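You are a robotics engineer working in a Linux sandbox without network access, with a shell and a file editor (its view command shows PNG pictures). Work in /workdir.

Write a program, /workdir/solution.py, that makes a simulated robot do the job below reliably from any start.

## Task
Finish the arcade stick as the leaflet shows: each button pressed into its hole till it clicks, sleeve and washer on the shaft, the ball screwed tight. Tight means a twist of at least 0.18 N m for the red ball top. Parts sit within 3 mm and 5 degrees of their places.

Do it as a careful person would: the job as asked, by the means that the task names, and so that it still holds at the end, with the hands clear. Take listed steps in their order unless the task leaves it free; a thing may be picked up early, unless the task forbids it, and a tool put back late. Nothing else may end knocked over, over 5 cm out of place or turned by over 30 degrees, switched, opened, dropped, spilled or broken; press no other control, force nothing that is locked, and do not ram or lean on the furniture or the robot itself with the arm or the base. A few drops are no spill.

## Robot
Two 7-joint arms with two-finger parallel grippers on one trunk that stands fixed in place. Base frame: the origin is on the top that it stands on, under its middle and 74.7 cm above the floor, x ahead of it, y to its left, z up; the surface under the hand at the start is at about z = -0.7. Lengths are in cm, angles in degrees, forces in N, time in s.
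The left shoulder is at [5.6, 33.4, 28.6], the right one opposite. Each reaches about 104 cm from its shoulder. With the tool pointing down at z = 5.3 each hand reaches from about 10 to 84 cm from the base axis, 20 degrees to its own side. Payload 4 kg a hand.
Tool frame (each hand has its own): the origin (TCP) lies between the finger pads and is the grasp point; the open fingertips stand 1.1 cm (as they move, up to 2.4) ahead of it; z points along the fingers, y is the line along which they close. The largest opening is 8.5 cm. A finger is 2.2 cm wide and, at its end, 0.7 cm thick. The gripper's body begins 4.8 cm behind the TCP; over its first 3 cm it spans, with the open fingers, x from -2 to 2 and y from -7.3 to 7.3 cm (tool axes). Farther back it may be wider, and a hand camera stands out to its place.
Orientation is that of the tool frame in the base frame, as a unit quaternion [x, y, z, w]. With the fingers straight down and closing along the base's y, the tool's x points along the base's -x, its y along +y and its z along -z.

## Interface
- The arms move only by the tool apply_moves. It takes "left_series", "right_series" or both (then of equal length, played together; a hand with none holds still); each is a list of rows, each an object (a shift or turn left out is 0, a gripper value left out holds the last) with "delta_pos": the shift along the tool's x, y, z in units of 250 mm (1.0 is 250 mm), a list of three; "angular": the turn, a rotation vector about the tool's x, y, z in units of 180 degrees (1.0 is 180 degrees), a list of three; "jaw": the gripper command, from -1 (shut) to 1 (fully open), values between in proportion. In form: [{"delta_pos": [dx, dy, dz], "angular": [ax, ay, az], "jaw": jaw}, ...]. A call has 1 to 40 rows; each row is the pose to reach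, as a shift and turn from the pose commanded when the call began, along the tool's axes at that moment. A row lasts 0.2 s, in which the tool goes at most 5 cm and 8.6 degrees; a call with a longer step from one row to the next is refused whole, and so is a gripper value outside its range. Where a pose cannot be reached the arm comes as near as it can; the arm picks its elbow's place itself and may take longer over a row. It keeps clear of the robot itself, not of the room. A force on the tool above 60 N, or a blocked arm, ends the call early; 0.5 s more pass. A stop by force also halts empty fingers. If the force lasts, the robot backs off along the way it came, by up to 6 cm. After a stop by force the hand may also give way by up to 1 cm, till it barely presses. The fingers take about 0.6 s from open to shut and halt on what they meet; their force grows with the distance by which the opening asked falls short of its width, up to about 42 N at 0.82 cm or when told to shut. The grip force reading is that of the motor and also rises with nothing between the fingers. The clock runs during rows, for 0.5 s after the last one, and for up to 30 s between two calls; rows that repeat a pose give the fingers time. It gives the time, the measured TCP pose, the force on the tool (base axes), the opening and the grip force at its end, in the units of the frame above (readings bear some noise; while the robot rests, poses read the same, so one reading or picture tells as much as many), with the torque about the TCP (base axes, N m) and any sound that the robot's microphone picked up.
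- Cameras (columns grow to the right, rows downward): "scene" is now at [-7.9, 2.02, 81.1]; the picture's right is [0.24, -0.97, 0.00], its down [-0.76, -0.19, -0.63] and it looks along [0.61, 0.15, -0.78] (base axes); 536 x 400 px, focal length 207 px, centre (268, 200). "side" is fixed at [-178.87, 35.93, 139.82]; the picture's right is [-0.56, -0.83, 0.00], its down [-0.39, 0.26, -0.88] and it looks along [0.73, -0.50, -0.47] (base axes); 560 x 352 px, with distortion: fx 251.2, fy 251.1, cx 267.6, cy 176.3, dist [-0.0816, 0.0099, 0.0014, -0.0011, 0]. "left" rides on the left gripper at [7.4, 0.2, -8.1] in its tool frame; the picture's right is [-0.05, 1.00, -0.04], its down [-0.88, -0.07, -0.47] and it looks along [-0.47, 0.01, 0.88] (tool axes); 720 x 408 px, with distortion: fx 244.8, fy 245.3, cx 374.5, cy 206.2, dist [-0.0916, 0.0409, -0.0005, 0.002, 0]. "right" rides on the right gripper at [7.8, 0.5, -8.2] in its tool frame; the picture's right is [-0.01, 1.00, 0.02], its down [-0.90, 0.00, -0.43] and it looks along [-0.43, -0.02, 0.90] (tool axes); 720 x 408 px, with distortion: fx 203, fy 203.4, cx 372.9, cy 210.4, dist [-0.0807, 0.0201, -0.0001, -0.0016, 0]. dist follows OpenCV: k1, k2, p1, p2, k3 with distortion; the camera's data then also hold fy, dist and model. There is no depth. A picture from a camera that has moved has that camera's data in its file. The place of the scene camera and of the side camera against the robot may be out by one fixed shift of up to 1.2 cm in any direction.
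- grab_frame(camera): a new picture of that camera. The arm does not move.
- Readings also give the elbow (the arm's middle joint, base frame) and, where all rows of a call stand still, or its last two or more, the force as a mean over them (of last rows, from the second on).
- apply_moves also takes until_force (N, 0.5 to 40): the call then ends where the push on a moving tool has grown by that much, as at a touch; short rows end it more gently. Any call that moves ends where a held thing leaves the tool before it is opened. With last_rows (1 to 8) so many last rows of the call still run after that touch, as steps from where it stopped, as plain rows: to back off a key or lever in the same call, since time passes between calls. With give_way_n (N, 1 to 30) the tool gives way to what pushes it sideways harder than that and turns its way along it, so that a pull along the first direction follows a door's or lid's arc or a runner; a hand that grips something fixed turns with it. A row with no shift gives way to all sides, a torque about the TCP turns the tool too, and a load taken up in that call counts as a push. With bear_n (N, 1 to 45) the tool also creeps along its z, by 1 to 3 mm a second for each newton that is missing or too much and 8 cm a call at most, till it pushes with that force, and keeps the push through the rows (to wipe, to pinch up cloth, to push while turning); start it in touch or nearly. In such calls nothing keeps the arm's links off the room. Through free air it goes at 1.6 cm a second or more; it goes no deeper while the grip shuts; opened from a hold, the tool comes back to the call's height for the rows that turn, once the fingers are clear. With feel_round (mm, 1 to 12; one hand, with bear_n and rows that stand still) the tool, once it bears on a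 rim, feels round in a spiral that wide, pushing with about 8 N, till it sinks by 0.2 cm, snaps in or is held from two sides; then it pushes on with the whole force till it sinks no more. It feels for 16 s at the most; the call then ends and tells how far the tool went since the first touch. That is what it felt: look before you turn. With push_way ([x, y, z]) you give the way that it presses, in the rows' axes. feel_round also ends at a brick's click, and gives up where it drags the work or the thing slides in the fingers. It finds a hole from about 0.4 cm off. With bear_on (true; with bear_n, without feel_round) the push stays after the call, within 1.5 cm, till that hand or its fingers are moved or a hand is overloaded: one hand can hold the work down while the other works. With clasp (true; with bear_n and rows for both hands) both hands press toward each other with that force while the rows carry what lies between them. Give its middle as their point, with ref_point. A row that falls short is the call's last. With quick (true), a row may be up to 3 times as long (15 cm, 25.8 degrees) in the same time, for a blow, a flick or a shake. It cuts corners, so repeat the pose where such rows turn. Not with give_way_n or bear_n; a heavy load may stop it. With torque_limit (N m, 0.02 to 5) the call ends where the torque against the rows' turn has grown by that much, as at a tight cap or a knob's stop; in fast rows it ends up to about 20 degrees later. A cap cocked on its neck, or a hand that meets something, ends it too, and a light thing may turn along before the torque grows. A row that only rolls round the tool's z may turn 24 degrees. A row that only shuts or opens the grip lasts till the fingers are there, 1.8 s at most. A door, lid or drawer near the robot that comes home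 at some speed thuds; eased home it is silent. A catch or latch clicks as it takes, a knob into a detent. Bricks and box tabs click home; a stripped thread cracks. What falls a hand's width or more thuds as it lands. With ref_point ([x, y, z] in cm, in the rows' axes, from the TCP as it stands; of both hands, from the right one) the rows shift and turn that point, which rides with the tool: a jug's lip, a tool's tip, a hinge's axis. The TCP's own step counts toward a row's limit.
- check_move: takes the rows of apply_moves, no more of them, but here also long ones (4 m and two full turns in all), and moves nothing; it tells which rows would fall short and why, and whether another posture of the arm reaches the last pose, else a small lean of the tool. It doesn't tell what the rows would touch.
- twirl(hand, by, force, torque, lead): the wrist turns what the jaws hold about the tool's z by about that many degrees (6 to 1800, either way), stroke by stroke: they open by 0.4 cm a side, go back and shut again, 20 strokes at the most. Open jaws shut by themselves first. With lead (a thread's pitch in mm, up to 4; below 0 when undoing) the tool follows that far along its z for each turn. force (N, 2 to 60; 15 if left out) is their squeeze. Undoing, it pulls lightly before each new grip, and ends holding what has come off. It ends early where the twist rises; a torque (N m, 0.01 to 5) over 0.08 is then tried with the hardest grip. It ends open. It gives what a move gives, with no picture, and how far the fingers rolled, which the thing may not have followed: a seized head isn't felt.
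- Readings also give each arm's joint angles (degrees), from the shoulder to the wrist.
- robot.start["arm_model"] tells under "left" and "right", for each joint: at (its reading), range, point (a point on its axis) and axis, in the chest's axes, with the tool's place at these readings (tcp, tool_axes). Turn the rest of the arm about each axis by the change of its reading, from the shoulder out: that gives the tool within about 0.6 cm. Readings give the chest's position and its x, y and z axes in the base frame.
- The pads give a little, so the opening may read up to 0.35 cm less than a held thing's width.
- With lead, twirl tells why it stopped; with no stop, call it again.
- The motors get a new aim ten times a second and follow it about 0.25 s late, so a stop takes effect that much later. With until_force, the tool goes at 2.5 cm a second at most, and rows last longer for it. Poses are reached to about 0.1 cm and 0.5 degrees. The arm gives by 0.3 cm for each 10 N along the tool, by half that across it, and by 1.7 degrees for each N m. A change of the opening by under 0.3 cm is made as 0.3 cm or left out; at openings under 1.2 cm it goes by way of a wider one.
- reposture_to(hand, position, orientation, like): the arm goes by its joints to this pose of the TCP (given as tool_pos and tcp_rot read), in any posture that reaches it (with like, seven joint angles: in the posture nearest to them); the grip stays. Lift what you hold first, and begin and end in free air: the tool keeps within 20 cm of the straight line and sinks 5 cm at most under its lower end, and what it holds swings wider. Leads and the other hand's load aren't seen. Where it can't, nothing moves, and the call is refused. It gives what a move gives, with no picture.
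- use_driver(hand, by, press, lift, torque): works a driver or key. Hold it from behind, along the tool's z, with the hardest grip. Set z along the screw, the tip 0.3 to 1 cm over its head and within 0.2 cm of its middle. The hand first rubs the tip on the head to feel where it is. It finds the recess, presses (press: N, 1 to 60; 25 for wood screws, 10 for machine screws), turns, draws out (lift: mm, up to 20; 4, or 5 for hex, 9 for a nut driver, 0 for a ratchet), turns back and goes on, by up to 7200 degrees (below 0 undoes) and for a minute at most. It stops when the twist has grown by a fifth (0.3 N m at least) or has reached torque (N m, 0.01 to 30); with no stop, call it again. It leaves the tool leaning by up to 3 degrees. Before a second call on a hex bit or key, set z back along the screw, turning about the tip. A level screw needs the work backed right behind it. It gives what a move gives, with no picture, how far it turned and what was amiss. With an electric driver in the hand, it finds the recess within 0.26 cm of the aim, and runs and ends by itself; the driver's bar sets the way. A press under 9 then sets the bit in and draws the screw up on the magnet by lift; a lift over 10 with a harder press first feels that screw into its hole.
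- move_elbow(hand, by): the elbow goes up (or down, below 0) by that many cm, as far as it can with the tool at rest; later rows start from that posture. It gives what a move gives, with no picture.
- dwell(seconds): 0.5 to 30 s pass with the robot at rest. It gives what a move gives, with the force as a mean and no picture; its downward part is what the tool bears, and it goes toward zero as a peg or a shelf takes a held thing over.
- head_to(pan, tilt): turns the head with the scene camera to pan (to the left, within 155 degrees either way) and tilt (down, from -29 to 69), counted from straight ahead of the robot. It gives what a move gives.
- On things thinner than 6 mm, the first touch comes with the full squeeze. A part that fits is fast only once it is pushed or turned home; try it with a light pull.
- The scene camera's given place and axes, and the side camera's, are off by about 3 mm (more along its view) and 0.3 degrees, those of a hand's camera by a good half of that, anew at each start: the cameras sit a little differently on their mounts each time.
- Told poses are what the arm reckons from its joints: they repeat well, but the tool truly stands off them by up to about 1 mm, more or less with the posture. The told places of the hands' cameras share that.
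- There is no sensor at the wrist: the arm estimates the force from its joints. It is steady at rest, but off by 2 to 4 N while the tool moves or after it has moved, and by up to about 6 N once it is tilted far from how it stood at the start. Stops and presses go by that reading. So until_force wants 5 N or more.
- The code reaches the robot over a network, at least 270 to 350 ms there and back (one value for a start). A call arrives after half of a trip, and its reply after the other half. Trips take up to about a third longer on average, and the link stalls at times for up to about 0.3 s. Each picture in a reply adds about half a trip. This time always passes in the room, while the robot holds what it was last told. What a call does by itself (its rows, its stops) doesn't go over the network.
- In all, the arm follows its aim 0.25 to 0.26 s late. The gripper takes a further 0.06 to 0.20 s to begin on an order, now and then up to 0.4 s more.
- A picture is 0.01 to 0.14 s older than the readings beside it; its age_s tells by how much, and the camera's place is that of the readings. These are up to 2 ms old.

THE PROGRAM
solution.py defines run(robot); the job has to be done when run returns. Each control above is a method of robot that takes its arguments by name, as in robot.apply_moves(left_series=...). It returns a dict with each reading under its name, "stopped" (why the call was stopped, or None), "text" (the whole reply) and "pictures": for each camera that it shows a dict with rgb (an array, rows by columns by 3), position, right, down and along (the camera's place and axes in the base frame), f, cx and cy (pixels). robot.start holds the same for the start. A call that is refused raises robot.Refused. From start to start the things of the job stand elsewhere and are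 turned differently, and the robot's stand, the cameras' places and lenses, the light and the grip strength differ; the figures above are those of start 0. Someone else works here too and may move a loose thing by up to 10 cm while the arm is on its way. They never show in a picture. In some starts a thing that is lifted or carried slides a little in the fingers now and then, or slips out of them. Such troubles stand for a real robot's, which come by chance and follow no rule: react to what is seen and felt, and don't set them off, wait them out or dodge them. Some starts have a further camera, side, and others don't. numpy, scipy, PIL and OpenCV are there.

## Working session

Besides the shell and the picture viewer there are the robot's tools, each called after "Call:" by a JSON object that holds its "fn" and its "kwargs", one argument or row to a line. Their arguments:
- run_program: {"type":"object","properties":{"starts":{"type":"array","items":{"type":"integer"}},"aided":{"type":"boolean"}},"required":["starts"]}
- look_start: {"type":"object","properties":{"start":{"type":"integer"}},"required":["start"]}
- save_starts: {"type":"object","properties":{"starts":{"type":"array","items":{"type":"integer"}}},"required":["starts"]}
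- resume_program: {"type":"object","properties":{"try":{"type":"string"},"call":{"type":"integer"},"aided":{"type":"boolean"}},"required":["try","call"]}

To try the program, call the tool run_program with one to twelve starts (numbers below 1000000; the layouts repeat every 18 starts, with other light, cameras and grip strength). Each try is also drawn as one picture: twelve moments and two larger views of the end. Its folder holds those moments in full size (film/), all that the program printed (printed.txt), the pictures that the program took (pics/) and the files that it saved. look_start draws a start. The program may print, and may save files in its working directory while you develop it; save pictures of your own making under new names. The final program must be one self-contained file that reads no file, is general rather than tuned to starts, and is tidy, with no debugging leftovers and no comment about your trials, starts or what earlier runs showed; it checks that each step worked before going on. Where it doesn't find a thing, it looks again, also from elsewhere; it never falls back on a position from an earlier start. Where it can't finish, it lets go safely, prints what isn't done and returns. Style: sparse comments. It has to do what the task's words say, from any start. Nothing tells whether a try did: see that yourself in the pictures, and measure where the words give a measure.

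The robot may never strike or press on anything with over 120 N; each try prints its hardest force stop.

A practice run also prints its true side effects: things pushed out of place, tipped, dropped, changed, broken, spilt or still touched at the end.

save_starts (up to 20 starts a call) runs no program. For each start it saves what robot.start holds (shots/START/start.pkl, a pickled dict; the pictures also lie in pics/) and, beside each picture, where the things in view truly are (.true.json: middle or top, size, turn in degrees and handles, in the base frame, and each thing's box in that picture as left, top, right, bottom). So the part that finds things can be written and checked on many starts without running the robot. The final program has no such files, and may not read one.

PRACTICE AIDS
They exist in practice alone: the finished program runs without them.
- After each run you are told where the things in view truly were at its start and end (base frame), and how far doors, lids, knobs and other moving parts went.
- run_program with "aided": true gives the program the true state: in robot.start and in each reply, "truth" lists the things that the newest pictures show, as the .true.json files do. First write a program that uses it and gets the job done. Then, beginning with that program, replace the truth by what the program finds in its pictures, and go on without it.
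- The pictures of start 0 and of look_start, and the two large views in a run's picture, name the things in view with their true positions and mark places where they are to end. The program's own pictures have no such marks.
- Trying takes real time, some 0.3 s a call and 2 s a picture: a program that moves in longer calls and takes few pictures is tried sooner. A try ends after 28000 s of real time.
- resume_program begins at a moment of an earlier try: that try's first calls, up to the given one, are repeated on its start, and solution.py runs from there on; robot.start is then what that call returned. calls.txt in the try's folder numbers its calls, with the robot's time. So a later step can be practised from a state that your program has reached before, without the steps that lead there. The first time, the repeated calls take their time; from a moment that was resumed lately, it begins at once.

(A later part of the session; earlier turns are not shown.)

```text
go right [ 68. -24.  17.] err [-0.01  0.   -0.08] ang [ 0.09  0.21 -0.03] F [-1.1, 0.9, 0.6] T [-0.03, -0.24, 0.03] w 8.52 0.0 t 56.3 real 3.3 {} None
shot 10 survey real 1.3
go right [54.5 -1.8 18.1] err [-0.06 -0.01  0.  ] ang [ 0.2  -0.11 -0.16] F [-1.1, 0.0, -1.8] T [0.06, -0.38, 0.1] w 8.52 0.1 t 58.9 real 1.8 {} None
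shot 11 cal real 1.1
go right [54.5 -1.8 12.1] err [-0.08 -0.01 -0.07] ang [ 0.03 -0.11  0.27] F [-2.4, 0.8, -0.4] T [0.09, -0.27, 0.21] w 8.52 0.0 t 62.6 real 2.6 {} None
shot 12 cal real 1.4
go right [54.5 -1.8 18.1] err [ 0.03 -0.01 -0.02] ang [-0.06 -0.1   0.25] F [1.1, 0.7, -0.9] T [-0.09, 0.08, 0.01] w 8.52 0.0 t 66.4 real 2.6 {} None
shot 13 cal real 0.9
go right [ 73.06 -12.92  14.4 ] err [-0.04  0.    0.06] ang [-0.11  0.11 -0.11] F [-1.6, -0.1, -0.6] T [0.07, -0.19, -0.04] w 8.52 0.1 t 71.5 real 3.6 {} None
go right [ 73.06 -12.92  10.4 ] err [0.02 0.04 0.05] ang [-0.11  0.11 -0.11] F [-1.3, 2.1, -0.1] T [-0.28, -0.23, 0.05] w 5.52 0.1 t 73.1 real 1.4 {} None
shot 14 small white button real 1.2
go right [ 70.4 -32.9  10.4] err [ 0.02  0.14 -0.07] ang [-0.11  0.11 -0.11] F [-1.4, 0.0, -0.1] T [0.02, -0.25, 0.07] w 5.52 0.0 t 76.3 real 2.2 {} None
shot 15 shaft sleeve real 0.9
go right [ 75.54 -24.95   9.6 ] err [ 0.06 -0.12  0.12] ang [-0.11  0.11 -0.11] F [-0.4, 0.8, -0.8] T [-0.06, 0.0, 0.11] w 5.52 0.1 t 79.1 real 1.9 {} None
shot 16 dust washer real 1.0

start 24: the program ran to its end; ended at 79 s after 42 calls; force stops 0; side effects: none; picture: runs/009_start24/film.png
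truly, at the start (base frame, cm): arcade stick case middle [55.5, -9.1, 4.2], turned -133.0 degrees; shaft sleeve middle [68.1, -37.1, 2.0], turned 132.0 degrees; dust washer middle [72.8, -34.8, 1.2], turned -72.0 degrees; large red button middle [41.1, 17.6, 2.0], turned -178.0 degrees; large yellow button middle [35.1, 16.1, 2.0], turned -137.0 degrees; large green button middle [50.3, 18.6, 2.0], turned 81.0 degrees; large blue button middle [44.0, 13.8, 2.0], turned 128.0 degrees; large white button middle [29.9, 9.5, 2.0], turned -72.0 degrees; large red button middle [27.6, 16.4, 2.0], turned -35.0 degrees; large yellow button middle [43.6, 22.4, 2.0], turned 113.0 degrees; large green button middle [35.3, 9.2, 2.0], turned 14.0 degrees; small orange button middle [63.5, -33.4, 2.0], turned 64.0 degrees; small purple button middle [69.1, -30.7, 2.0], turned -14.0 degrees; small white button middle [76.2, -23.5, 2.0], turned 141.0 degrees; red ball top middle [79.4, -32.3, 2.0], turned -8.0 degrees; arcade stick leaflet middle [29.9, -24.8, 13.1], turned 131.0 degrees
truly, at the end (base frame, cm): arcade stick case middle [55.5, -9.1, 4.2], turned -133.0 degrees; shaft sleeve middle [68.1, -37.1, 2.0], turned 132.0 degrees; dust washer middle [72.8, -34.8, 1.2], turned -72.0 degrees; large red button middle [41.1, 17.6, 2.0], turned -178.0 degrees; large yellow button middle [35.1, 16.1, 2.0], turned -137.0 degrees; large green button middle [50.3, 18.6, 2.0], turned 81.0 degrees; large blue button middle [44.0, 13.8, 2.0], turned 128.0 degrees; large white button middle [29.9, 9.5, 2.0], turned -72.0 degrees; large red button middle [27.6, 16.4, 2.0], turned -35.0 degrees; large yellow button middle [43.6, 22.4, 2.0], turned 113.0 degrees; large green button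 middle [35.3, 9.2, 2.0], turned 14.0 degrees; small orange button middle [63.5, -33.4, 2.0], turned 64.0 degrees; small purple button middle [69.1, -30.7, 2.0], turned -14.0 degrees; small white button middle [76.2, -23.5, 2.0], turned 141.0 degrees; red ball top middle [79.4, -32.3, 2.0], turned -8.0 degrees; stick parts tray middle [70.8, -31.6, 0.7], turned 122.0 degrees
] F [-2.0, 0.4, 0.5] T [-0.17, -0.15, 0.13] w 8.51 0.1 t 31.7 real 3.1 {} None
shot 4 cal real 1.0
go left [55.5 -9.1 12.2] err [0.06 0.12 0.  ] ang [-0.04 -0.11  0.01] F [-3.2, 1.1, 0.2] T [-0.33, -0.38, 0.15] w 8.51 0.0 t 35.4 real 2.6 {} None
shot 5 cal real 1.3
go left [55.5 -9.1 18.2] err [0.03 0.03 0.12] ang [-0.05  0.1  -0.1 ] F [0.3, 1.2, -1.2] T [-0.16, 0.17, 0.14] w 8.51 0.1 t 39.3 real 2.8 {} None
shot 6 cal real 1.2
go left [29.9  9.5 10. ] err [ 0.02  0.01 -0.05] ang [-0.13 -0.09 -0.04] F [-0.5, 1.3, 0.1] T [-0.19, 0.03, 0.06] w 5.53 0.1 t 43.2 real 2.9 {} None
shot 7 large white button real 1.2
go left [35.1 16.1 10. ] err [0.1  0.06 0.  ] ang [ 0.09 -0.13 -0.04] F [-2.2, -1.1, -0.4] T [0.14, -0.32, 0.13] w 5.53 0.1 t 45.0 real 1.2 {} None
shot 8 large yellow button real 1.1
go left [38. 38. 30.] err [-0.01  0.03  0.  ] ang [0.23 0.   0.  ] F [-0.8, 0.1, -1.4] T [-0.15, -0.12, 0.08] w 5.53 0.0 t 47.7 real 1.9 {} None
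go right [ 62. -20.  30.] err [ 0.01 -0.18 -0.02] ang [0.11 0.04 0.03] F [0.1, 0.2, -0.3] T [0.09, 0.07, 0.0] w 8.51 0.1 t 50.5 real 2.4 {} None
shot 9 survey real 1.5
go right [ 68. -24.  17.] err [-0.01  0.01  0.03] ang [ 0.04  0.11 -0.13] F [-0.6, 0.1, 0.5] T [0.04, -0.08, 0.07] w 8.51 0.0 t 55.0 real 3.3 {} None
shot 10 survey real 1.0
go right [55.5 -9.1 18.2] err [ 0.07 -0.05  0.02] ang [ 0.11  0.2  -0.  ] F [0.5, 0.1, 0.7] T [0.02, 0.08, 0.02] w 8.51 0.1 t 58.1 real 2.2 {} None
shot 11 cal real 1.2
go right [55.5 -9.1 12.2] err [0.07 0.02 0.06] ang [ 0.08  0.14 -0.2 ] F [1.1, 0.1, 1.9] T [0.06, 0.12, 0.05] w 8.51 0.0 t 62.6 real 3.2 {} None
shot 12 cal real 1.0
go right [55.5 -9.1 18.2] err [-0.02  0.01  0.03] ang [0.06 0.1  0.1 ] F [0.9, -0.5, -0.1] T [0.08, 0.21, -0.04] w 8.51 0.1 t 66.4 real 2.7 {} None
shot 13 cal real 1.0
go right [ 75.37 -23.61  14.5 ] err [-0.02 -0.01  0.05] ang [ 0.    0.   -0.34] F [0.7, -0.9, 0.5] T [0.13, 0.12, -0.02] w 8.51 0.0 t 70.9 real 3.2 {} None
go right [ 75.37 -23.61  10.5 ] err [0.   0.03 0.04] ang [ 0.   -0.11 -0.23] F [0.1, -0.4, 0.1] T [0.09, 0.02, -0.03] w 5.53 0.0 t 72.4 real 1.2 {} None
shot 14 small white button real 1.1
go right [ 68.1 -37.1  10.5] err [ 0.06  0.08 -0.06] ang [ 0.    0.   -0.23] F [1.4, -1.3, 0.3] T [0.25, 0.24, 0.11] w 5.53 0.1 t 75.4 real 2.0 {} None
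shot 15 shaft sleeve real 1.2
go right [ 72.8 -34.8   9.7] err [ 0.02  0.03 -0.04] ang [ 0.   -0.11 -0.23] F [0.5, 0.1, -0.1] T [-0.06, 0.06, 0.02] w 5.53 0.1 t 77.9 real 1.7 {} None
shot 16 dust washer real 1.1

start 25: the program ran to its end; ended at 80 s after 42 calls; force stops 0; side effects: none; picture: runs/009_start25/film.png
truly, at the start (base frame, cm): arcade stick case middle [45.6, -5.4, 3.5], turned 139.0 degrees; shaft sleeve middle [66.6, -31.8, 1.3], turned 111.0 degrees; dust washer middle [71.9, -24.6, 0.6], turned 119.0 degrees; large red button middle [24.6, 17.9, 1.3], turned -132.0 degrees; large yellow button middle [33.1, 10.1, 1.3], turned 6.0 degrees; large green button middle [32.1, 20.7, 1.3], turned -119.0 degrees; large blue button middle [27.4, 6.0, 1.3], turned -152.0 degrees; large white button middle [21.5, 12.3, 1.3], turned -80.0 degrees; large red button middle [37.9, 21.2, 1.3], turned 166.0 degrees; large yellow button middle [36.3, 16.4, 1.3], turned 173.0 degrees; large green button middle [34.9, 25.4, 1.3], turned 95.0 degrees; small orange button middle [59.4, -25.9, 1.3], turned 82.0 degrees; small purple button middle [70.5, -13.7, 1.3], turned -120.0 degrees; small white button middle [66.7, -21.6, 1.3], turned 47.0 degrees; red ball top middle [75.5, -16.4, 1.3], turned 57.0 degrees; arcade stick leaflet middle [27.9, -24.3, 12.4], turned 133.0 degrees
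truly, at the end (base frame, cm): arcade stick case middle [45.6, -5.4, 3.5], turned 139.0 degrees; shaft sleeve middle [66.6, -31.8, 1.3], turned 111.0 degrees; dust washer middle [71.9, -24.6, 0.6], turned 119.0 degrees; large red button middle [24.6, 17.9, 1.3], turned -132.0 degrees; large yellow button middle [33.1, 10.1, 1.3], turned 6.0 degrees; large green button middle [32.1, 20.7, 1.3], turned -119.0 degrees; large blue button middle [27.4, 6.0, 1.3], turned -152.0 degrees; large white button middle [21.5, 12.3, 1.3], turned -80.0 degrees; large red button middle [37.9, 21.2, 1.3], turned 166.0 degrees; large yellow button middle [36.3, 16.4, 1.3], turned 173.0 degrees; large green button middle [34.9, 25.4, 1.3], turned 95.0 degrees; small orange button middle [59.4, -25.9, 1.3], turned 82.0 degrees; small purple button middle [70.5, -13.7, 1.3], turned -120.0 degrees; small white button middle [66.7, -21.6, 1.3], turned 47.0 degrees; red ball top middle [75.5, -16.4, 1.3], turned 57.0 degrees; stick parts tray middle [68.8, -22.8, 0.0], turned 146.0 degrees
, -2.2] T [-0.11, -0.2, -0.02] w 8.53 0.1 t 32.7 real 2.6 {} None
shot 4 cal real 1.1
go left [45.6 -5.4 11.5] err [ 0.01 -0.03  0.04] ang [0.04 0.11 0.12] F [-0.5, -0.3, -1.3] T [0.19, -0.01, -0.08] w 8.53 0.0 t 36.8 real 2.8 {} None
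shot 5 cal real 1.0
go left [45.6 -5.4 17.5] err [-0.03 -0.02  0.04] ang [0.31 0.15 0.16] F [-0.4, 0.8, -1.6] T [-0.11, -0.25, -0.07] w 8.53 0.1 t 40.7 real 2.8 {} None
shot 6 cal real 0.9
go left [21.5 12.3  9.3] err [0.04 0.03 0.03] ang [ 0.09 -0.13 -0.17] F [0.9, -3.1, -2.9] T [0.49, 0.02, -0.04] w 5.51 0.1 t 44.1 real 2.3 {} None
shot 7 large white button real 1.0
go left [33.1 10.1  9.3] err [ 0.04  0.02 -0.03] ang [ 0.04  0.23 -0.04] F [-1.1, -1.9, -2.3] T [0.27, -0.32, 0.03] w 5.51 0.1 t 46.4 real 1.4 {} None
shot 8 large yellow button real 0.9
go left [38. 38. 30.] err [ 0.03 -0.08 -0.08] ang [-0.23 -0.23  0.11] F [-1.9, 0.3, -2.4] T [-0.06, -0.5, -0.2] w 5.51 0.0 t 50.4 real 2.8 {} None
go right [ 62. -20.  30.] err [-0.02 -0.09  0.02] ang [0.   0.   0.03] F [1.3, 0.8, -1.4] T [-0.38, 0.12, -0.08] w 8.53 0.1 t 53.2 real 2.3 {} None
shot 9 survey real 0.9
go right [ 68. -24.  17.] err [0.   0.02 0.05] ang [-0.11  0.04 -0.03] F [2.0, -0.9, -2.5] T [-0.05, 0.63, 0.05] w 8.53 0.0 t 57.9 real 3.3 {} None
shot 10 survey real 0.9
go right [45.6 -5.4 17.5] err [-0.05 -0.02 -0.02] ang [-0.21 -0.14 -0.1 ] F [0.8, 0.0, -1.6] T [-0.2, 0.23, 0.06] w 8.53 0.1 t 60.8 real 1.9 {} None
shot 11 cal real 0.8
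go right [45.6 -5.4 11.5] err [ 0.02 -0.06  0.  ] ang [0.   0.   0.16] F [0.7, 0.1, -1.5] T [-0.16, 0.19, 0.2] w 8.53 0.1 t 64.8 real 2.6 {} None
shot 12 cal real 1.0
go right [45.6 -5.4 17.5] err [-0.01 -0.01  0.01] ang [ 0.21  0.14 -0.1 ] F [0.7, 1.6, -1.3] T [-0.35, 0.16, -0.01] w 8.53 0.1 t 68.7 real 2.7 {} None
shot 13 cal real 0.8
go right [ 66.7 -21.6  13.8] err [ 0.   -0.01 -0.02] ang [-0.11  0.23 -0.34] F [0.3, 0.9, -1.1] T [-0.19, 0.22, 0.1] w 8.53 0.1 t 73.1 real 3.1 {} None
go right [ 66.7 -21.6   9.8] err [-0.06  0.01  0.04] ang [ 0.    0.11 -0.11] F [0.2, 0.8, -0.7] T [-0.32, 0.08, -0.02] w 5.51 0.0 t 74.8 real 1.3 {} None
shot 14 small white button real 0.8
go right [ 66.6 -31.8   9.8] err [-0.01  0.04  0.01] ang [-0.23  0.11 -0.11] F [0.1, 0.7, -1.7] T [-0.15, 0.19, 0.08] w 5.51 0.1 t 76.8 real 1.3 {} None
shot 15 shaft sleeve real 0.8
go right [ 71.9 -24.6   9.1] err [-0.02  0.    0.05] ang [ 0.23  0.23 -0.11] F [-0.5, 1.2, -2.0] T [-0.31, 0.14, 0.12] w 5.51 0.0 t 78.8 real 1.2 {} None
shot 16 dust washer real 0.9

start 26: the program ran to its end; ended at 73 s after 42 calls; force stops 0; side effects: none; picture: runs/009_start26/film.png
truly, at the start (base frame, cm): arcade stick case middle [56.1, 3.6, 3.5], turned 140.0 degrees; shaft sleeve middle [71.7, -26.6, 1.3], turned -98.0 degrees; dust washer middle [76.7, -23.4, 0.5], turned -39.0 degrees; large red button middle [36.2, 23.9, 1.3], turned -18.0 degrees; large yellow button middle [33.3, 6.2, 1.3], turned 78.0 degrees; large green button middle [38.6, 18.5, 1.3], turned -151.0 degrees; large blue button middle [30.2, 20.8, 1.3], turned -29.0 degrees; large white button middle [37.5, 12.5, 1.3], turned 126.0 degrees; large red button middle [21.8, 5.4, 1.3], turned 56.0 degrees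; large yellow button middle [29.5, 2.9, 1.3], turned -147.0 degrees; large green button middle [27.6, 12.9, 1.3], turned 36.0 degrees; small orange button middle [72.4, -19.5, 1.3], turned 10.0 degrees; small purple button middle [66.6, -22.9, 1.3], turned 78.0 degrees; small white button middle [77.6, -10.8, 1.3], turned -104.0 degrees; red ball top middle [81.8, -20.5, 1.3], turned 164.0 degrees; button tray middle [31.3, 13.4, -0.4], turned 143.0 degrees
truly, at the end (base frame, cm): arcade stick case middle [56.1, 3.6, 3.5], turned 140.0 degrees; shaft sleeve middle [71.7, -26.6, 1.3], turned -98.0 degrees; dust washer middle [76.7, -23.4, 0.5], turned -39.0 degrees; large red button middle [36.2, 23.9, 1.3], turned -18.0 degrees; large yellow button middle [33.3, 6.2, 1.3], turned 78.0 degrees; large green button middle [38.6, 18.5, 1.3], turned -151.0 degrees; large blue button middle [30.2, 20.8, 1.3], turned -29.0 degrees; large white button middle [37.5, 12.5, 1.3], turned 126.0 degrees; large red button middle [21.8, 5.4, 1.3], turned 56.0 degrees; large yellow button middle [29.5, 2.9, 1.3], turned -147.0 degrees; large green button middle [27.6, 12.9, 1.3], turned 36.0 degrees; small orange button middle [72.4, -19.5, 1.3], turned 10.0 degrees; small purple button middle [66.6, -22.9, 1.3], turned 78.0 degrees; small white button middle [77.6, -10.8, 1.3], turned -104.0 degrees; red ball top middle [81.8, -20.5, 1.3], turned 164.0 degrees; stick parts tray middle [74.6, -20.3, 0.0], turned 123.0 degrees
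5, 0.01] w 8.52 0.1 t 31.2 real 2.6 {} None
shot 4 cal real 1.2
go left [56.1  3.6 11.5] err [-0.03  0.   -0.03] ang [ 0.15  0.07 -0.13] F [0.0, -0.1, 1.0] T [-0.09, -0.2, -0.14] w 8.52 0.0 t 34.9 real 2.8 {} None
shot 5 cal real 1.4
go left [56.1  3.6 17.5] err [-0.03 -0.12 -0.01] ang [-0.1  -0.05  0.05] F [-1.8, -1.0, -0.5] T [0.06, -0.34, -0.08] w 8.52 0.0 t 38.5 real 2.6 {} None
shot 6 cal real 1.0
go left [37.5 12.5  9.3] err [-0.06  0.05  0.04] ang [ 0.05 -0.36 -0.15] F [-0.9, -0.2, -0.2] T [0.04, -0.33, 0.01] w 5.52 0.1 t 41.5 real 2.2 {} None
shot 7 large white button real 1.1
go left [33.3  6.2  9.3] err [-0.06 -0.02  0.01] ang [-0.15 -0.21 -0.04] F [-0.7, 0.4, -0.2] T [-0.11, -0.28, 0.03] w 5.52 0.0 t 43.2 real 1.1 {} None
shot 8 large yellow button real 1.0
go left [38. 38. 30.] err [ 0.08 -0.04 -0.02] ang [-0.23  0.23  0.  ] F [-0.8, 0.5, -0.7] T [-0.16, -0.25, -0.02] w 5.52 0.2 t 47.0 real 2.6 {} None
go right [ 62. -20.  30.] err [ 0.    0.11 -0.02] ang [-0.04  0.11  0.03] F [-0.6, -0.7, -0.1] T [0.13, -0.09, 0.02] w 8.52 0.1 t 49.1 real 1.8 {} None
shot 9 survey real 1.0
go right [ 68. -24.  17.] err [ 0.02  0.03 -0.04] ang [-0.02  0.26 -0.13] F [0.2, -0.5, -1.4] T [0.15, -0.02, 0.09] w 8.52 0.0 t 52.7 real 2.6 {} None
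shot 10 survey real 1.1
go right [56.1  3.6 17.5] err [ 0.03 -0.01  0.02] ang [ 0.    0.   -0.16] F [2.0, -2.3, -1.5] T [0.37, 0.26, 0.06] w 8.52 0.0 t 55.5 real 1.8 {} None
shot 11 cal real 0.9
go right [56.1  3.6 11.5] err [-0.01 -0.01 -0.01] ang [ 0.08  0.14 -0.09] F [-1.0, -1.9, 0.1] T [0.35, -0.18, -0.07] w 8.52 0.0 t 59.1 real 2.7 {} None
shot 12 cal real 1.1
go right [56.1  3.6 17.5] err [ 0.02 -0.04  0.03] ang [0.31 0.08 0.1 ] F [1.6, -0.1, -0.7] T [0.06, 0.31, -0.06] w 8.52 0.1 t 62.8 real 2.5 {} None
shot 13 cal real 0.9
go right [ 72.86 -12.27  13.8 ] err [-0.06 -0.03 -0.06] ang [ 0.11  0.11 -0.11] F [1.2, 0.4, 0.7] T [-0.05, 0.25, 0.03] w 8.52 0.2 t 67.1 real 3.1 {} None
go right [ 72.86 -12.27   9.8 ] err [-0.01 -0.    0.01] ang [0.11 0.   0.  ] F [2.2, -0.4, -0.2] T [0.14, 0.36, 0.05] w 5.52 0.1 t 68.7 real 1.3 {} None
shot 14 small white button real 0.8
go right [ 71.7 -26.6   9.8] err [-0.02  0.09  0.  ] ang [-0.11  0.    0.11] F [-0.6, 0.8, 0.2] T [-0.17, 0.06, 0.01] w 5.52 0.1 t 70.7 real 1.3 {} None
shot 15 shaft sleeve real 0.8
go right [ 75.36 -23.58   9.  ] err [-0.02  0.07 -0.04] ang [0.23 0.23 0.  ] F [0.6, -0.5, -1.0] T [0.03, 0.2, -0.04] w 5.52 0.0 t 72.3 real 1.1 {} None
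shot 16 dust washer real 1.1

start 9: the program ran to its end; ended at 82 s after 42 calls; force stops 0; side effects: none; picture: runs/009_start9/film.png
truly, at the start (base frame, cm): arcade stick case middle [48.6, 9.4, 3.6], turned 141.0 degrees; shaft sleeve middle [59.5, -24.2, 1.4], turned -99.0 degrees; dust washer middle [67.2, -18.2, 0.6], turned 152.0 degrees; large red button middle [19.4, 22.4, 1.3], turned -10.0 degrees; large yellow button middle [12.6, 19.0, 1.3], turned -77.0 degrees; large green button middle [33.3, 24.4, 1.3], turned 24.0 degrees; large blue button middle [26.8, 33.5, 1.3], turned -145.0 degrees; large white button middle [24.6, 27.1, 1.3], turned 41.0 degrees; large red button middle [17.2, 13.8, 1.3], turned 139.0 degrees; large yellow button middle [27.8, 19.7, 1.3], turned 166.0 degrees; large green button middle [24.1, 17.0, 1.3], turned -79.0 degrees; small orange button middle [55.0, -15.7, 1.3], turned -28.0 degrees; small purple button middle [70.2, -10.5, 1.3], turned 27.0 degrees; small white button middle [62.4, -13.9, 1.3], turned 49.0 degrees; red ball top middle [73.8, -16.3, 1.3], turned 31.0 degrees; arcade stick leaflet middle [22.9, -19.3, 12.4], turned 134.0 degrees
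truly, at the end (base frame, cm): arcade stick case middle [48.6, 9.4, 3.6], turned 141.0 degrees; dust washer middle [67.2, -18.2, 0.6], turned 152.0 degrees; large red button middle [19.4, 22.4, 1.3], turned -10.0 degrees; large yellow button middle [12.6, 19.0, 1.3], turned -77.0 degrees; large green button middle [33.3, 24.4, 1.3], turned 24.0 degrees; large blue button middle [26.8, 33.5, 1.3], turned -145.0 degrees; large white button middle [24.6, 27.1, 1.3], turned 41.0 degrees; large red button middle [17.2, 13.8, 1.3], turned 139.0 degrees; large yellow button middle [27.8, 19.7, 1.3], turned 166.0 degrees; large green button middle [24.1, 17.0, 1.3], turned -79.0 degrees; small orange button middle [55.0, -15.7, 1.3], turned -28.0 degrees; small purple button middle [70.2, -10.5, 1.3], turned 27.0 degrees; small white button middle [62.4, -13.9, 1.3], turned 49.0 degrees; red ball top middle [73.8, -16.3, 1.3], turned 31.0 degrees; stick parts tray middle [65.6, -15.0, 0.1], turned 120.0 degrees; teal t-shirt middle [78.0, -45.6, 3.5], its own corners (two of the hem, then the upper outer ends) [[83.3, -37.8, -0.5], [78.8, -47.5, -0.7], [73.1, -31.2, 0.4], [87.0, -44.0, -0.7]], the middle of its top edge [68.6, -52.1, -0.4], 12% lying open
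.   0.05] F [0.0, 0.0, -0.7] T [0.07, 0.04, -0.18] w 8.53 0.1 t 42.2 real 2.8 {} None
shot 6 cal real 1.3
go left [24.6 27.1  9.3] err [ 1.23 -0.94  0.42] ang [ 0.07 -0.25  3.79] F [0.3, 0.5, 0.7] T [0.05, -0.03, -0.02] w 5.51 0.1 t 45.9 real 2.9 {'left hand out of reach, approached as far as the arm can': 'row 9 (row 9: joint 4 at its end (1 is at the shoulder); short by 1.6 cm and 4.0 degrees)'} None
shot 7 large white button real 1.6
go left [12.6 19.   9.3] err [11.48  5.69  0.5 ] ang [-0.05  0.36  3.45] F [0.8, 0.1, 0.5] T [0.17, 0.09, -0.02] w 5.51 0.1 t 50.5 real 3.3 {'left hand out of reach, approached as far as the arm can': 'row 1 (row 1: joint 4 at its end (1 is at the shoulder); short by 1.3 cm and 0.0 degrees)'} None
shot 8 large yellow button real 1.0
go left [38. 38. 30.] err [10.29  7.1   0.39] ang [-0.23  0.46  3.78] F [-0.8, 0.7, 0.8] T [-0.18, -0.26, -0.01] w 5.51 0.0 t 53.9 real 2.5 {} None
go right [ 62. -20.  30.] err [ 0.   -0.02 -0.07] ang [-0.04  0.11  0.03] F [-1.2, -1.3, 0.1] T [-0.06, -0.3, -0.11] w 8.53 0.1 t 56.2 real 1.7 {} None
shot 9 survey real 1.3
go right [ 68. -24.  17.] err [0.03 0.03 0.03] ang [ 0.04  0.11 -0.13] F [-0.1, 0.5, 1.3] T [-0.06, -0.22, -0.03] w 8.53 0.0 t 60.0 real 2.8 {} None
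shot 10 survey real 1.0
go right [48.6  9.4 17.6] err [-0.04  0.01 -0.04] ang [ 0.03 -0.41 -0.  ] F [-0.1, -1.3, -0.3] T [0.0, -0.23, 0.03] w 8.53 0.1 t 63.3 real 2.2 {} None
shot 11 cal real 1.0
go right [48.6  9.4 11.6] err [0.   0.04 0.03] ang [ 0.22  0.06 -0.09] F [-1.3, 0.6, 1.8] T [-0.16, -0.18, 0.03] w 8.53 0.0 t 67.1 real 2.7 {} None
shot 12 cal real 1.0
go right [48.6  9.4 17.6] err [ 0.03  0.01 -0.03] ang [ 0.16  0.04 -0.1 ] F [-1.4, -0.3, -0.7] T [0.0, -0.25, -0.19] w 8.53 0.0 t 71.0 real 2.7 {} None
shot 13 cal real 1.2
go right [ 62.4 -13.9  13.8] err [-0.02 -0.03 -0.05] ang [ 0.11  0.23 -0.23] F [-1.4, 1.3, 0.7] T [-0.3, -0.32, -0.04] w 8.53 0.0 t 75.5 real 3.1 {} None
go right [ 62.4 -13.9   9.8] err [-0.03  0.02 -0.01] ang [ 0.11 -0.11  0.  ] F [-1.0, -0.7, -0.1] T [0.05, -0.26, -0.05] w 5.51 0.0 t 77.1 real 1.1 {} None
shot 14 small white button real 1.1
go right [ 59.5 -24.2   9.9] err [-0.08  0.02  0.03] ang [-0.11 -0.23  0.  ] F [-0.2, 0.3, 1.2] T [-0.17, -0.05, -0.05] w 5.51 0.1 t 79.1 real 1.4 {} None
shot 15 shaft sleeve real 1.1
go right [ 67.2 -18.2   9.1] err [ 0.05  0.01 -0.01] ang [ 0.23  0.11 -0.11] F [-1.0, -1.4, 0.6] T [0.15, -0.28, 0.07] w 5.51 0.0 t 81.1 real 1.3 {} None
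shot 16 dust washer real 1.2

start 10: the program ran to its end; ended at 78 s after 42 calls; force stops 0; side effects: none; picture: runs/009_start10/film.png
truly, at the start (base frame, cm): arcade stick case middle [56.0, -4.2, 3.4], turned -123.0 degrees; dust washer middle [77.1, -29.6, 0.5], turned 136.0 degrees; large red button middle [45.2, 22.1, 1.2], turned -150.0 degrees; large yellow button middle [26.2, 12.3, 1.2], turned 142.0 degrees; large green button middle [33.8, 18.8, 1.2], turned -44.0 degrees; large blue button middle [37.0, 10.5, 1.2], turned 40.0 degrees; large white button middle [30.9, 14.3, 1.2], turned 176.0 degrees; large red button middle [32.1, 6.8, 1.2], turned -1.0 degrees; large yellow button middle [40.5, 27.1, 1.2], turned 36.0 degrees; large green button middle [37.5, 15.9, 1.2], turned -175.0 degrees; small orange button middle [67.4, -27.9, 1.2], turned 164.0 degrees; small purple button middle [77.5, -16.9, 1.2], turned -142.0 degrees; small white button middle [72.3, -23.4, 1.2], turned -23.0 degrees; red ball top middle [80.8, -24.3, 1.2], turned 161.0 degrees; button tray middle [34.9, 15.9, -0.4], turned 140.0 degrees
truly, at the end (base frame, cm): arcade stick case middle [56.0, -4.2, 3.4], turned -123.0 degrees; dust washer middle [77.1, -29.6, 0.5], turned 136.0 degrees; large red button middle [45.2, 22.1, 1.2], turned -150.0 degrees; large yellow button middle [26.2, 12.3, 1.2], turned 142.0 degrees; large green button middle [33.8, 18.8, 1.2], turned -44.0 degrees; large blue button middle [37.0, 10.5, 1.2], turned 40.0 degrees; large white button middle [30.9, 14.3, 1.2], turned 176.0 degrees; large red button middle [32.1, 6.8, 1.2], turned -1.0 degrees; large yellow button middle [40.5, 27.1, 1.2], turned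 36.0 degrees; large green button middle [37.5, 15.9, 1.2], turned -175.0 degrees; small orange button middle [67.4, -27.9, 1.2], turned 164.0 degrees; small purple button middle [77.5, -16.9, 1.2], turned -142.0 degrees; small white button middle [72.3, -23.4, 1.2], turned -23.0 degrees; red ball top middle [80.8, -24.3, 1.2], turned 161.0 degrees; stick parts tray middle [74.7, -27.1, -0.1], turned 133.0 degrees; teal t-shirt middle [79.4, -58.5, 3.4], its own corners (two of the hem, then the upper outer ends) [[85.7, -51.5, -0.7], [79.9, -60.5, -0.8], [76.5, -43.6, 0.2], [88.5, -58.1, -0.9]], the middle of its top edge [69.2, -63.7, -0.5], 12% lying open
 [-0.11, 0.01, -0.02] w 8.53 0.1 t 31.7 real 2.7 {} None
shot 4 cal real 1.4
go left [56.  -4.2 11.4] err [0.03 0.01 0.05] ang [0.08 0.22 0.23] F [-0.7, -0.1, 2.8] T [0.02, -0.11, -0.05] w 8.53 0.0 t 35.5 real 2.7 {} None
shot 5 cal real 1.3
go left [56.  -4.2 17.4] err [-0.05 -0.01  0.04] ang [ 0.15 -0.06  0.16] F [0.3, 0.0, 1.7] T [0.12, 0.14, -0.06] w 8.53 0.0 t 39.3 real 2.7 {} None
shot 6 cal real 0.9
go left [30.9 14.3  9.2] err [-0.05  0.   -0.02] ang [ 0.05 -0.36 -0.15] F [1.4, -0.6, 3.0] T [0.16, 0.13, -0.13] w 5.51 0.0 t 42.7 real 2.3 {} None
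shot 7 large white button real 1.1
go left [26.2 12.3  9.2] err [-0.06 -0.01  0.01] ang [-0.06 -0.34 -0.04] F [0.2, -0.1, 2.2] T [0.28, 0.04, -0.02] w 5.51 0.1 t 44.6 real 1.1 {} None
shot 8 large yellow button real 0.9
go left [38. 38. 30.] err [-0.02  0.04  0.03] ang [ 0.34 -0.23  0.  ] F [0.3, 0.8, 3.0] T [-0.04, -0.15, -0.11] w 5.51 0.0 t 47.7 real 2.1 {} None
go right [ 62. -20.  30.] err [ 0.04  0.   -0.01] ang [-0.19  0.17  0.03] F [-1.0, -1.0, -0.6] T [0.01, -0.08, 0.01] w 8.53 0.1 t 49.8 real 1.7 {} None
shot 9 survey real 1.2
go right [ 68. -24.  17.] err [ 0.02  0.03 -0.04] ang [ 0.13  0.32 -0.13] F [-1.7, -0.2, 3.5] T [-0.08, -0.25, 0.03] w 8.53 0.1 t 53.7 real 2.6 {} None
shot 10 survey real 0.9
go right [56.  -4.2 17.4] err [0.04 0.   0.04] ang [ 0.14 -0.21 -0.1 ] F [-1.4, -0.2, 1.1] T [-0.12, -0.32, -0.01] w 8.53 0.0 t 56.4 real 1.8 {} None
shot 11 cal real 1.0
go right [56.  -4.2 11.4] err [-0.02 -0.04 -0.03] ang [-0.19 -0.17  0.13] F [-2.1, -1.7, 0.6] T [0.2, -0.36, 0.17] w 8.53 0.0 t 60.6 real 2.7 {} None
shot 12 cal real 0.7
go right [56.  -4.2 17.4] err [ 0.05 -0.03 -0.01] ang [ 0.26 -0.02  0.25] F [-1.4, 0.2, 0.6] T [-0.12, -0.27, 0.07] w 8.53 0.2 t 64.4 real 2.5 {} None
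shot 13 cal real 1.0
go right [ 72.3 -23.4  13.7] err [-0.05 -0.07 -0.01] ang [-0.11  0.11 -0.11] F [-0.4, 0.7, 2.5] T [-0.22, 0.01, 0.08] w 8.53 0.0 t 69.0 real 3.2 {} None
go right [ 72.3 -23.4   9.7] err [0.07 0.   0.05] ang [-0.11  0.11  0.11] F [-1.9, -0.7, 1.0] T [0.07, -0.19, 0.04] w 5.51 0.0 t 70.8 real 1.5 {} None
shot 14 small white button real 1.0
go right [ 68.9 -35.6   9.7] err [ 0.02  0.12 -0.02] ang [-0.11  0.11  0.11] F [-0.8, -0.4, 1.2] T [0.06, -0.22, 0.04] w 5.51 0.1 t 73.7 real 1.8 {} None
shot 15 shaft sleeve real 0.9
go right [ 75.92 -29.66   9.  ] err [ 0.01 -0.11  0.11] ang [-0.11  0.11  0.  ] F [-2.0, 0.0, 1.0] T [-0.07, -0.32, 0.0] w 5.51 0.1 t 76.7 real 1.9 {} None
shot 16 dust washer real 1.0

start 11: the program ran to its end; ended at 76 s after 42 calls; force stops 0; side effects: none; picture: runs/009_start11/film.png
truly, at the start (base frame, cm): arcade stick case middle [42.5, -0.2, 4.2], turned 133.0 degrees; shaft sleeve middle [59.6, -24.5, 2.0], turned -121.0 degrees; dust washer middle [68.0, -19.4, 1.3], turned -46.0 degrees; large red button middle [16.1, 9.6, 2.0], turned 121.0 degrees; large yellow button middle [27.8, 20.0, 2.0], turned 39.0 degrees; large green button middle [23.8, 22.8, 2.0], turned -65.0 degrees; large blue button middle [40.1, 26.3, 1.5], turned -30.0 degrees; large white button middle [18.4, 18.3, 2.0], turned -39.0 degrees; large red button middle [25.7, 11.8, 2.0], turned -34.0 degrees; large yellow button middle [31.1, 32.8, 1.5], turned 176.0 degrees; large green button middle [21.1, 5.4, 2.0], turned 81.0 degrees; small orange button middle [70.7, -7.5, 2.0], turned 19.0 degrees; small purple button middle [65.0, -14.1, 2.0], turned -60.0 degrees; small white button middle [59.2, -15.8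, 2.0], turned -114.0 degrees; red ball top middle [74.2, -13.0, 2.0], turned 58.0 degrees; arcade stick leaflet middle [24.4, -21.5, 13.1], turned 153.0 degrees
truly, at the end (base frame, cm): arcade stick case middle [42.5, -0.2, 4.2], turned 133.0 degrees; shaft sleeve middle [59.6, -24.5, 2.0], turned -121.0 degrees; dust washer middle [68.0, -19.4, 1.3], turned -46.0 degrees; large red button middle [16.1, 9.6, 2.0], turned 121.0 degrees; large yellow button middle [27.8, 20.0, 2.0], turned 39.0 degrees; large green button middle [23.8, 22.8, 2.0], turned -65.0 degrees; large blue button middle [40.1, 26.3, 1.5], turned -30.0 degrees; large white button middle [18.4, 18.3, 2.0], turned -39.0 degrees; large red button middle [25.7, 11.8, 2.0], turned -34.0 degrees; large yellow button middle [31.1, 32.8, 1.5], turned 176.0 degrees; large green button middle [21.1, 5.4, 2.0], turned 81.0 degrees; small orange button middle [70.7, -7.5, 2.0], turned 19.0 degrees; small purple button middle [65.0, -14.1, 2.0], turned -60.0 degrees; small white button middle [59.2, -15.8, 2.0], turned -114.0 degrees; red ball top middle [74.2, -13.0, 2.0], turned 58.0 degrees; stick parts tray middle [66.2, -16.4, 0.7], turned 123.0 degrees
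[-0.3, 0.4, 1.0] T [-0.12, -0.21, 0.27] w 8.51 0.0 t 35.8 real 2.6 {} None
shot 5 cal real 1.0
go left [42.5 -0.2 18.2] err [-0.03 -0.03  0.06] ang [ 0.2  -0.16  0.05] F [-1.2, 1.6, -0.3] T [-0.33, -0.39, 0.02] w 8.51 0.1 t 39.5 real 2.6 {} None
shot 6 cal real 1.0
go left [18.4 18.3 10. ] err [ 0.79 -0.62  0.31] ang [-0.15 -0.21  2.17] F [-0.6, 0.8, 1.0] T [-0.22, -0.24, 0.0] w 5.51 0.0 t 43.8 real 3.3 {'left hand out of reach, approached as far as the arm can': 'row 9 (row 9: joint 4 at its end (1 is at the shoulder); short by 1.1 cm and 2.0 degrees)'} None
shot 7 large white button real 1.1
go left [31.1 32.8  9.5] err [ 0.23 -0.02  0.23] ang [0.4  0.28 2.17] F [-0.6, -0.5, 1.1] T [-0.17, -0.12, 0.09] w 5.51 0.2 t 46.6 real 1.9 {} None
shot 8 large yellow button real 1.2
go left [38. 38. 30.] err [-0.04  0.16  0.27] ang [0.23 0.   1.95] F [-0.4, -0.3, -0.4] T [0.0, -0.05, 0.11] w 5.51 0.1 t 48.9 real 1.6 {} None
go right [ 62. -20.  30.] err [-0.01  0.05 -0.09] ang [0.08 0.41 0.03] F [-1.1, 0.4, 0.1] T [-0.02, -0.25, -0.01] w 8.51 0.1 t 51.2 real 2.1 {} None
shot 9 survey real 1.2
go right [ 68. -24.  17.] err [-0.04  0.04 -0.01] ang [-0.32  0.13 -0.03] F [-1.3, -1.1, 0.5] T [0.2, -0.23, -0.02] w 8.51 0.0 t 54.9 real 2.5 {} None
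shot 10 survey real 1.4
go right [42.5 -0.2 18.2] err [-0.04  0.06  0.06] ang [-0.07 -0.35  0.16] F [0.0, -0.4, -0.3] T [0.1, -0.04, -0.03] w 8.51 0.2 t 58.0 real 2.1 {} None
shot 11 cal real 1.0
go right [42.5 -0.2 12.2] err [ 0.   -0.04  0.  ] ang [0.08 0.14 0.27] F [-1.5, -0.5, 0.8] T [0.11, -0.3, -0.01] w 8.51 0.0 t 61.7 real 2.8 {} None
shot 12 cal real 1.0
go right [42.5 -0.2 18.2] err [-0.03 -0.01  0.05] ang [ 0.36 -0.07  0.1 ] F [-0.6, -0.8, -1.2] T [0.15, -0.1, 0.05] w 8.51 0.1 t 65.5 real 2.7 {} None
shot 13 cal real 0.8
go right [ 59.2 -15.8  14.5] err [ 0.01  0.02 -0.01] ang [-0.34  0.23 -0.23] F [-1.1, -1.7, 0.1] T [0.24, -0.13, 0.04] w 8.51 0.0 t 69.9 real 3.1 {} None
go right [ 59.2 -15.8  10.5] err [ 0.01  0.01 -0.02] ang [ 0.11  0.11 -0.11] F [-0.4, -0.1, 0.1] T [0.14, -0.11, -0.18] w 5.51 0.0 t 71.5 real 1.4 {} None
shot 14 small white button real 0.8
go right [ 59.6 -24.5  10.5] err [-0.05  0.05  0.03] ang [-0.11  0.11  0.  ] F [-1.4, 0.1, -0.1] T [0.12, -0.18, -0.03] w 5.51 0.1 t 73.2 real 1.2 {} None
shot 15 shaft sleeve real 1.0
go right [ 68.  -19.4   9.8] err [-0.01  0.   -0.01] ang [ 0.23  0.23 -0.11] F [-1.9, 0.0, 0.9] T [0.01, -0.31, 0.0] w 5.51 0.1 t 75.2 real 1.3 {} None
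shot 16 dust washer real 0.9

start 17: the program ran to its end; ended at 74 s after 42 calls; force stops 0; side effects: none; picture: runs/009_start17/film.png
truly, at the start (base frame, cm): arcade stick case middle [45.0, -0.9, 4.0], turned 135.0 degrees; shaft sleeve middle [61.4, -27.8, 1.8], turned 91.0 degrees; dust washer middle [67.7, -23.5, 1.1], turned -38.0 degrees; large red button middle [26.7, 19.9, 1.8], turned -126.0 degrees; large yellow button middle [25.6, 12.5, 1.8], turned 179.0 degrees; large green button middle [15.1, 12.3, 1.8], turned 145.0 degrees; large blue button middle [40.5, 25.4, 1.3], turned -74.0 degrees; large white button middle [31.4, 18.3, 1.8], turned 34.0 degrees; large red button middle [20.8, 8.6, 1.8], turned -140.0 degrees; large yellow button middle [28.9, 24.2, 1.8], turned 95.0 degrees; large green button middle [21.3, 18.0, 1.8], turned -32.0 degrees; small orange button middle [67.5, -10.8, 1.8], turned -172.0 degrees; small purple button middle [57.8, -23.6, 1.8], turned 138.0 degrees; small white button middle [60.9, -21.1, 1.8], turned 1.0 degrees; red ball top middle [70.2, -18.6, 1.8], turned 150.0 degrees; button tray middle [25.8, 16.9, 0.2], turned 138.0 degrees
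truly, at the end (base frame, cm): arcade stick case middle [45.0, -0.9, 4.0], turned 135.0 degrees; shaft sleeve middle [61.4, -27.8, 1.8], turned 91.0 degrees; dust washer middle [67.7, -23.5, 1.1], turned -38.0 degrees; large red button middle [26.7, 19.9, 1.8], turned -126.0 degrees; large yellow button middle [25.6, 12.5, 1.8], turned 179.0 degrees; large green button middle [15.1, 12.3, 1.8], turned 145.0 degrees; large blue button middle [40.5, 25.4, 1.3], turned -74.0 degrees; large white button middle [31.4, 18.3, 1.8], turned 34.0 degrees; large red button middle [20.8, 8.6, 1.8], turned -140.0 degrees; large yellow button middle [28.9, 24.2, 1.8], turned 95.0 degrees; large green button middle [21.3, 18.0, 1.8], turned -32.0 degrees; small orange button middle [67.5, -10.8, 1.8], turned -172.0 degrees; small purple button middle [57.8, -23.6, 1.8], turned 138.0 degrees; small white button middle [60.9, -21.1, 1.8], turned 1.0 degrees; red ball top middle [70.2, -18.6, 1.8], turned 150.0 degrees; stick parts tray middle [65.0, -21.4, 0.5], turned 145.0 degrees
 -1.0] T [0.1, 0.03, -0.17] w 8.53 0.0 t 32.2 real 2.6 {} None
shot 4 cal real 1.1
go left [45.  -0.9 12. ] err [ 0.02 -0.09  0.01] ang [-0.11  0.04  0.01] F [0.7, -3.1, -1.5] T [0.42, 0.06, 0.02] w 8.53 0.0 t 36.0 real 2.7 {} None
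shot 5 cal real 1.2
go left [45.  -0.9 18. ] err [ 0.04 -0.05  0.1 ] ang [0.21 0.1  0.31] F [1.3, -0.6, -1.1] T [0.09, 0.24, -0.14] w 8.53 0.1 t 39.7 real 2.8 {} None
shot 6 cal real 1.1
go left [31.4 18.3  9.8] err [-0.06  0.03  0.  ] ang [ 0.21 -0.15 -0.28] F [1.3, -1.5, -0.4] T [0.28, 0.05, -0.06] w 5.53 0.0 t 42.9 real 2.4 {} None
shot 7 large white button real 1.3
go left [25.6 12.5  9.8] err [-0.06  0.   -0.01] ang [ 0.09 -0.13 -0.04] F [1.4, 0.4, -0.8] T [-0.1, 0.15, -0.1] w 5.53 0.0 t 44.7 real 1.4 {} None
shot 8 large yellow button real 1.1
go left [38. 38. 30.] err [-0.07  0.04  0.01] ang [0.34 0.11 0.11] F [0.2, -0.8, -1.8] T [0.1, -0.11, 0.0] w 5.53 0.1 t 47.6 real 2.2 {} None
go right [ 62. -20.  30.] err [0.   0.08 0.02] ang [0.11 0.04 0.18] F [0.0, -2.0, 1.2] T [0.29, -0.08, 0.0] w 8.53 0.1 t 49.6 real 1.7 {} None
shot 9 survey real 1.3
go right [ 68. -24.  17.] err [-0.04  0.04  0.04] ang [ 0.    0.   -0.13] F [0.7, -2.3, -0.3] T [0.28, 0.06, -0.09] w 8.53 0.2 t 53.5 real 2.9 {} None
shot 10 survey real 1.0
go right [45.  -0.9 18. ] err [-0.03 -0.02  0.03] ang [-0.07 -0.36 -0.16] F [1.3, -3.2, 1.1] T [0.36, 0.25, -0.07] w 8.53 0.1 t 56.4 real 2.2 {} None
shot 11 cal real 1.4
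go right [45.  -0.9 12. ] err [ 0.    0.   -0.04] ang [0.08 0.14 0.13] F [-1.5, -1.3, -0.9] T [0.14, -0.27, 0.01] w 8.53 0.1 t 60.1 real 2.8 {} None
shot 12 cal real 1.2
go right [45.  -0.9 18. ] err [-0.01  0.    0.04] ang [-0.06 -0.1   0.1 ] F [-0.8, -1.2, -0.8] T [0.08, -0.11, -0.23] w 8.53 0.0 t 63.8 real 2.6 {} None
shot 13 cal real 1.1
go right [ 60.9 -21.1  14.3] err [ 0.02 -0.03  0.02] ang [ 0.    0.23 -0.11] F [-0.3, -0.7, 0.6] T [-0.03, -0.02, 0.06] w 8.53 0.1 t 68.2 real 3.2 {} None
go right [ 60.9 -21.1  10.3] err [-0.03 -0.02 -0.02] ang [ 0.    0.   -0.11] F [-0.4, -3.0, 0.7] T [0.33, 0.03, -0.02] w 5.53 0.1 t 69.7 real 1.2 {} None
shot 14 small white button real 1.2
go right [ 61.4 -27.8  10.3] err [-0.01 -0.03 -0.04] ang [-0.23  0.    0.  ] F [-1.6, -1.3, 0.8] T [0.12, -0.19, -0.08] w 5.53 0.1 t 71.4 real 1.1 {} None
shot 15 shaft sleeve real 1.1
go right [ 67.7 -23.5   9.6] err [-0.02 -0.03 -0.06] ang [ 0.23  0.34 -0.11] F [-1.0, -2.9, 0.6] T [0.31, -0.18, -0.02] w 5.53 0.0 t 73.2 real 1.1 {} None
shot 16 dust washer real 1.3
```

```bash
cd /workdir; ls runs; du -sh runs; df -h .
```

```text
002_start4
003_start4
004_start4
005_start4
006_start4
007_start4
008_start4
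009_start10
009_start11
009_start17
009_start18
009_start19
009_start20
009_start21
009_start24
009_start25
009_start26
009_start5
009_start9
445M	runs
Filesystem      Size  Used Avail Use% Mounted on
/dev/vda        252G  1.9G   80G   3% /
```

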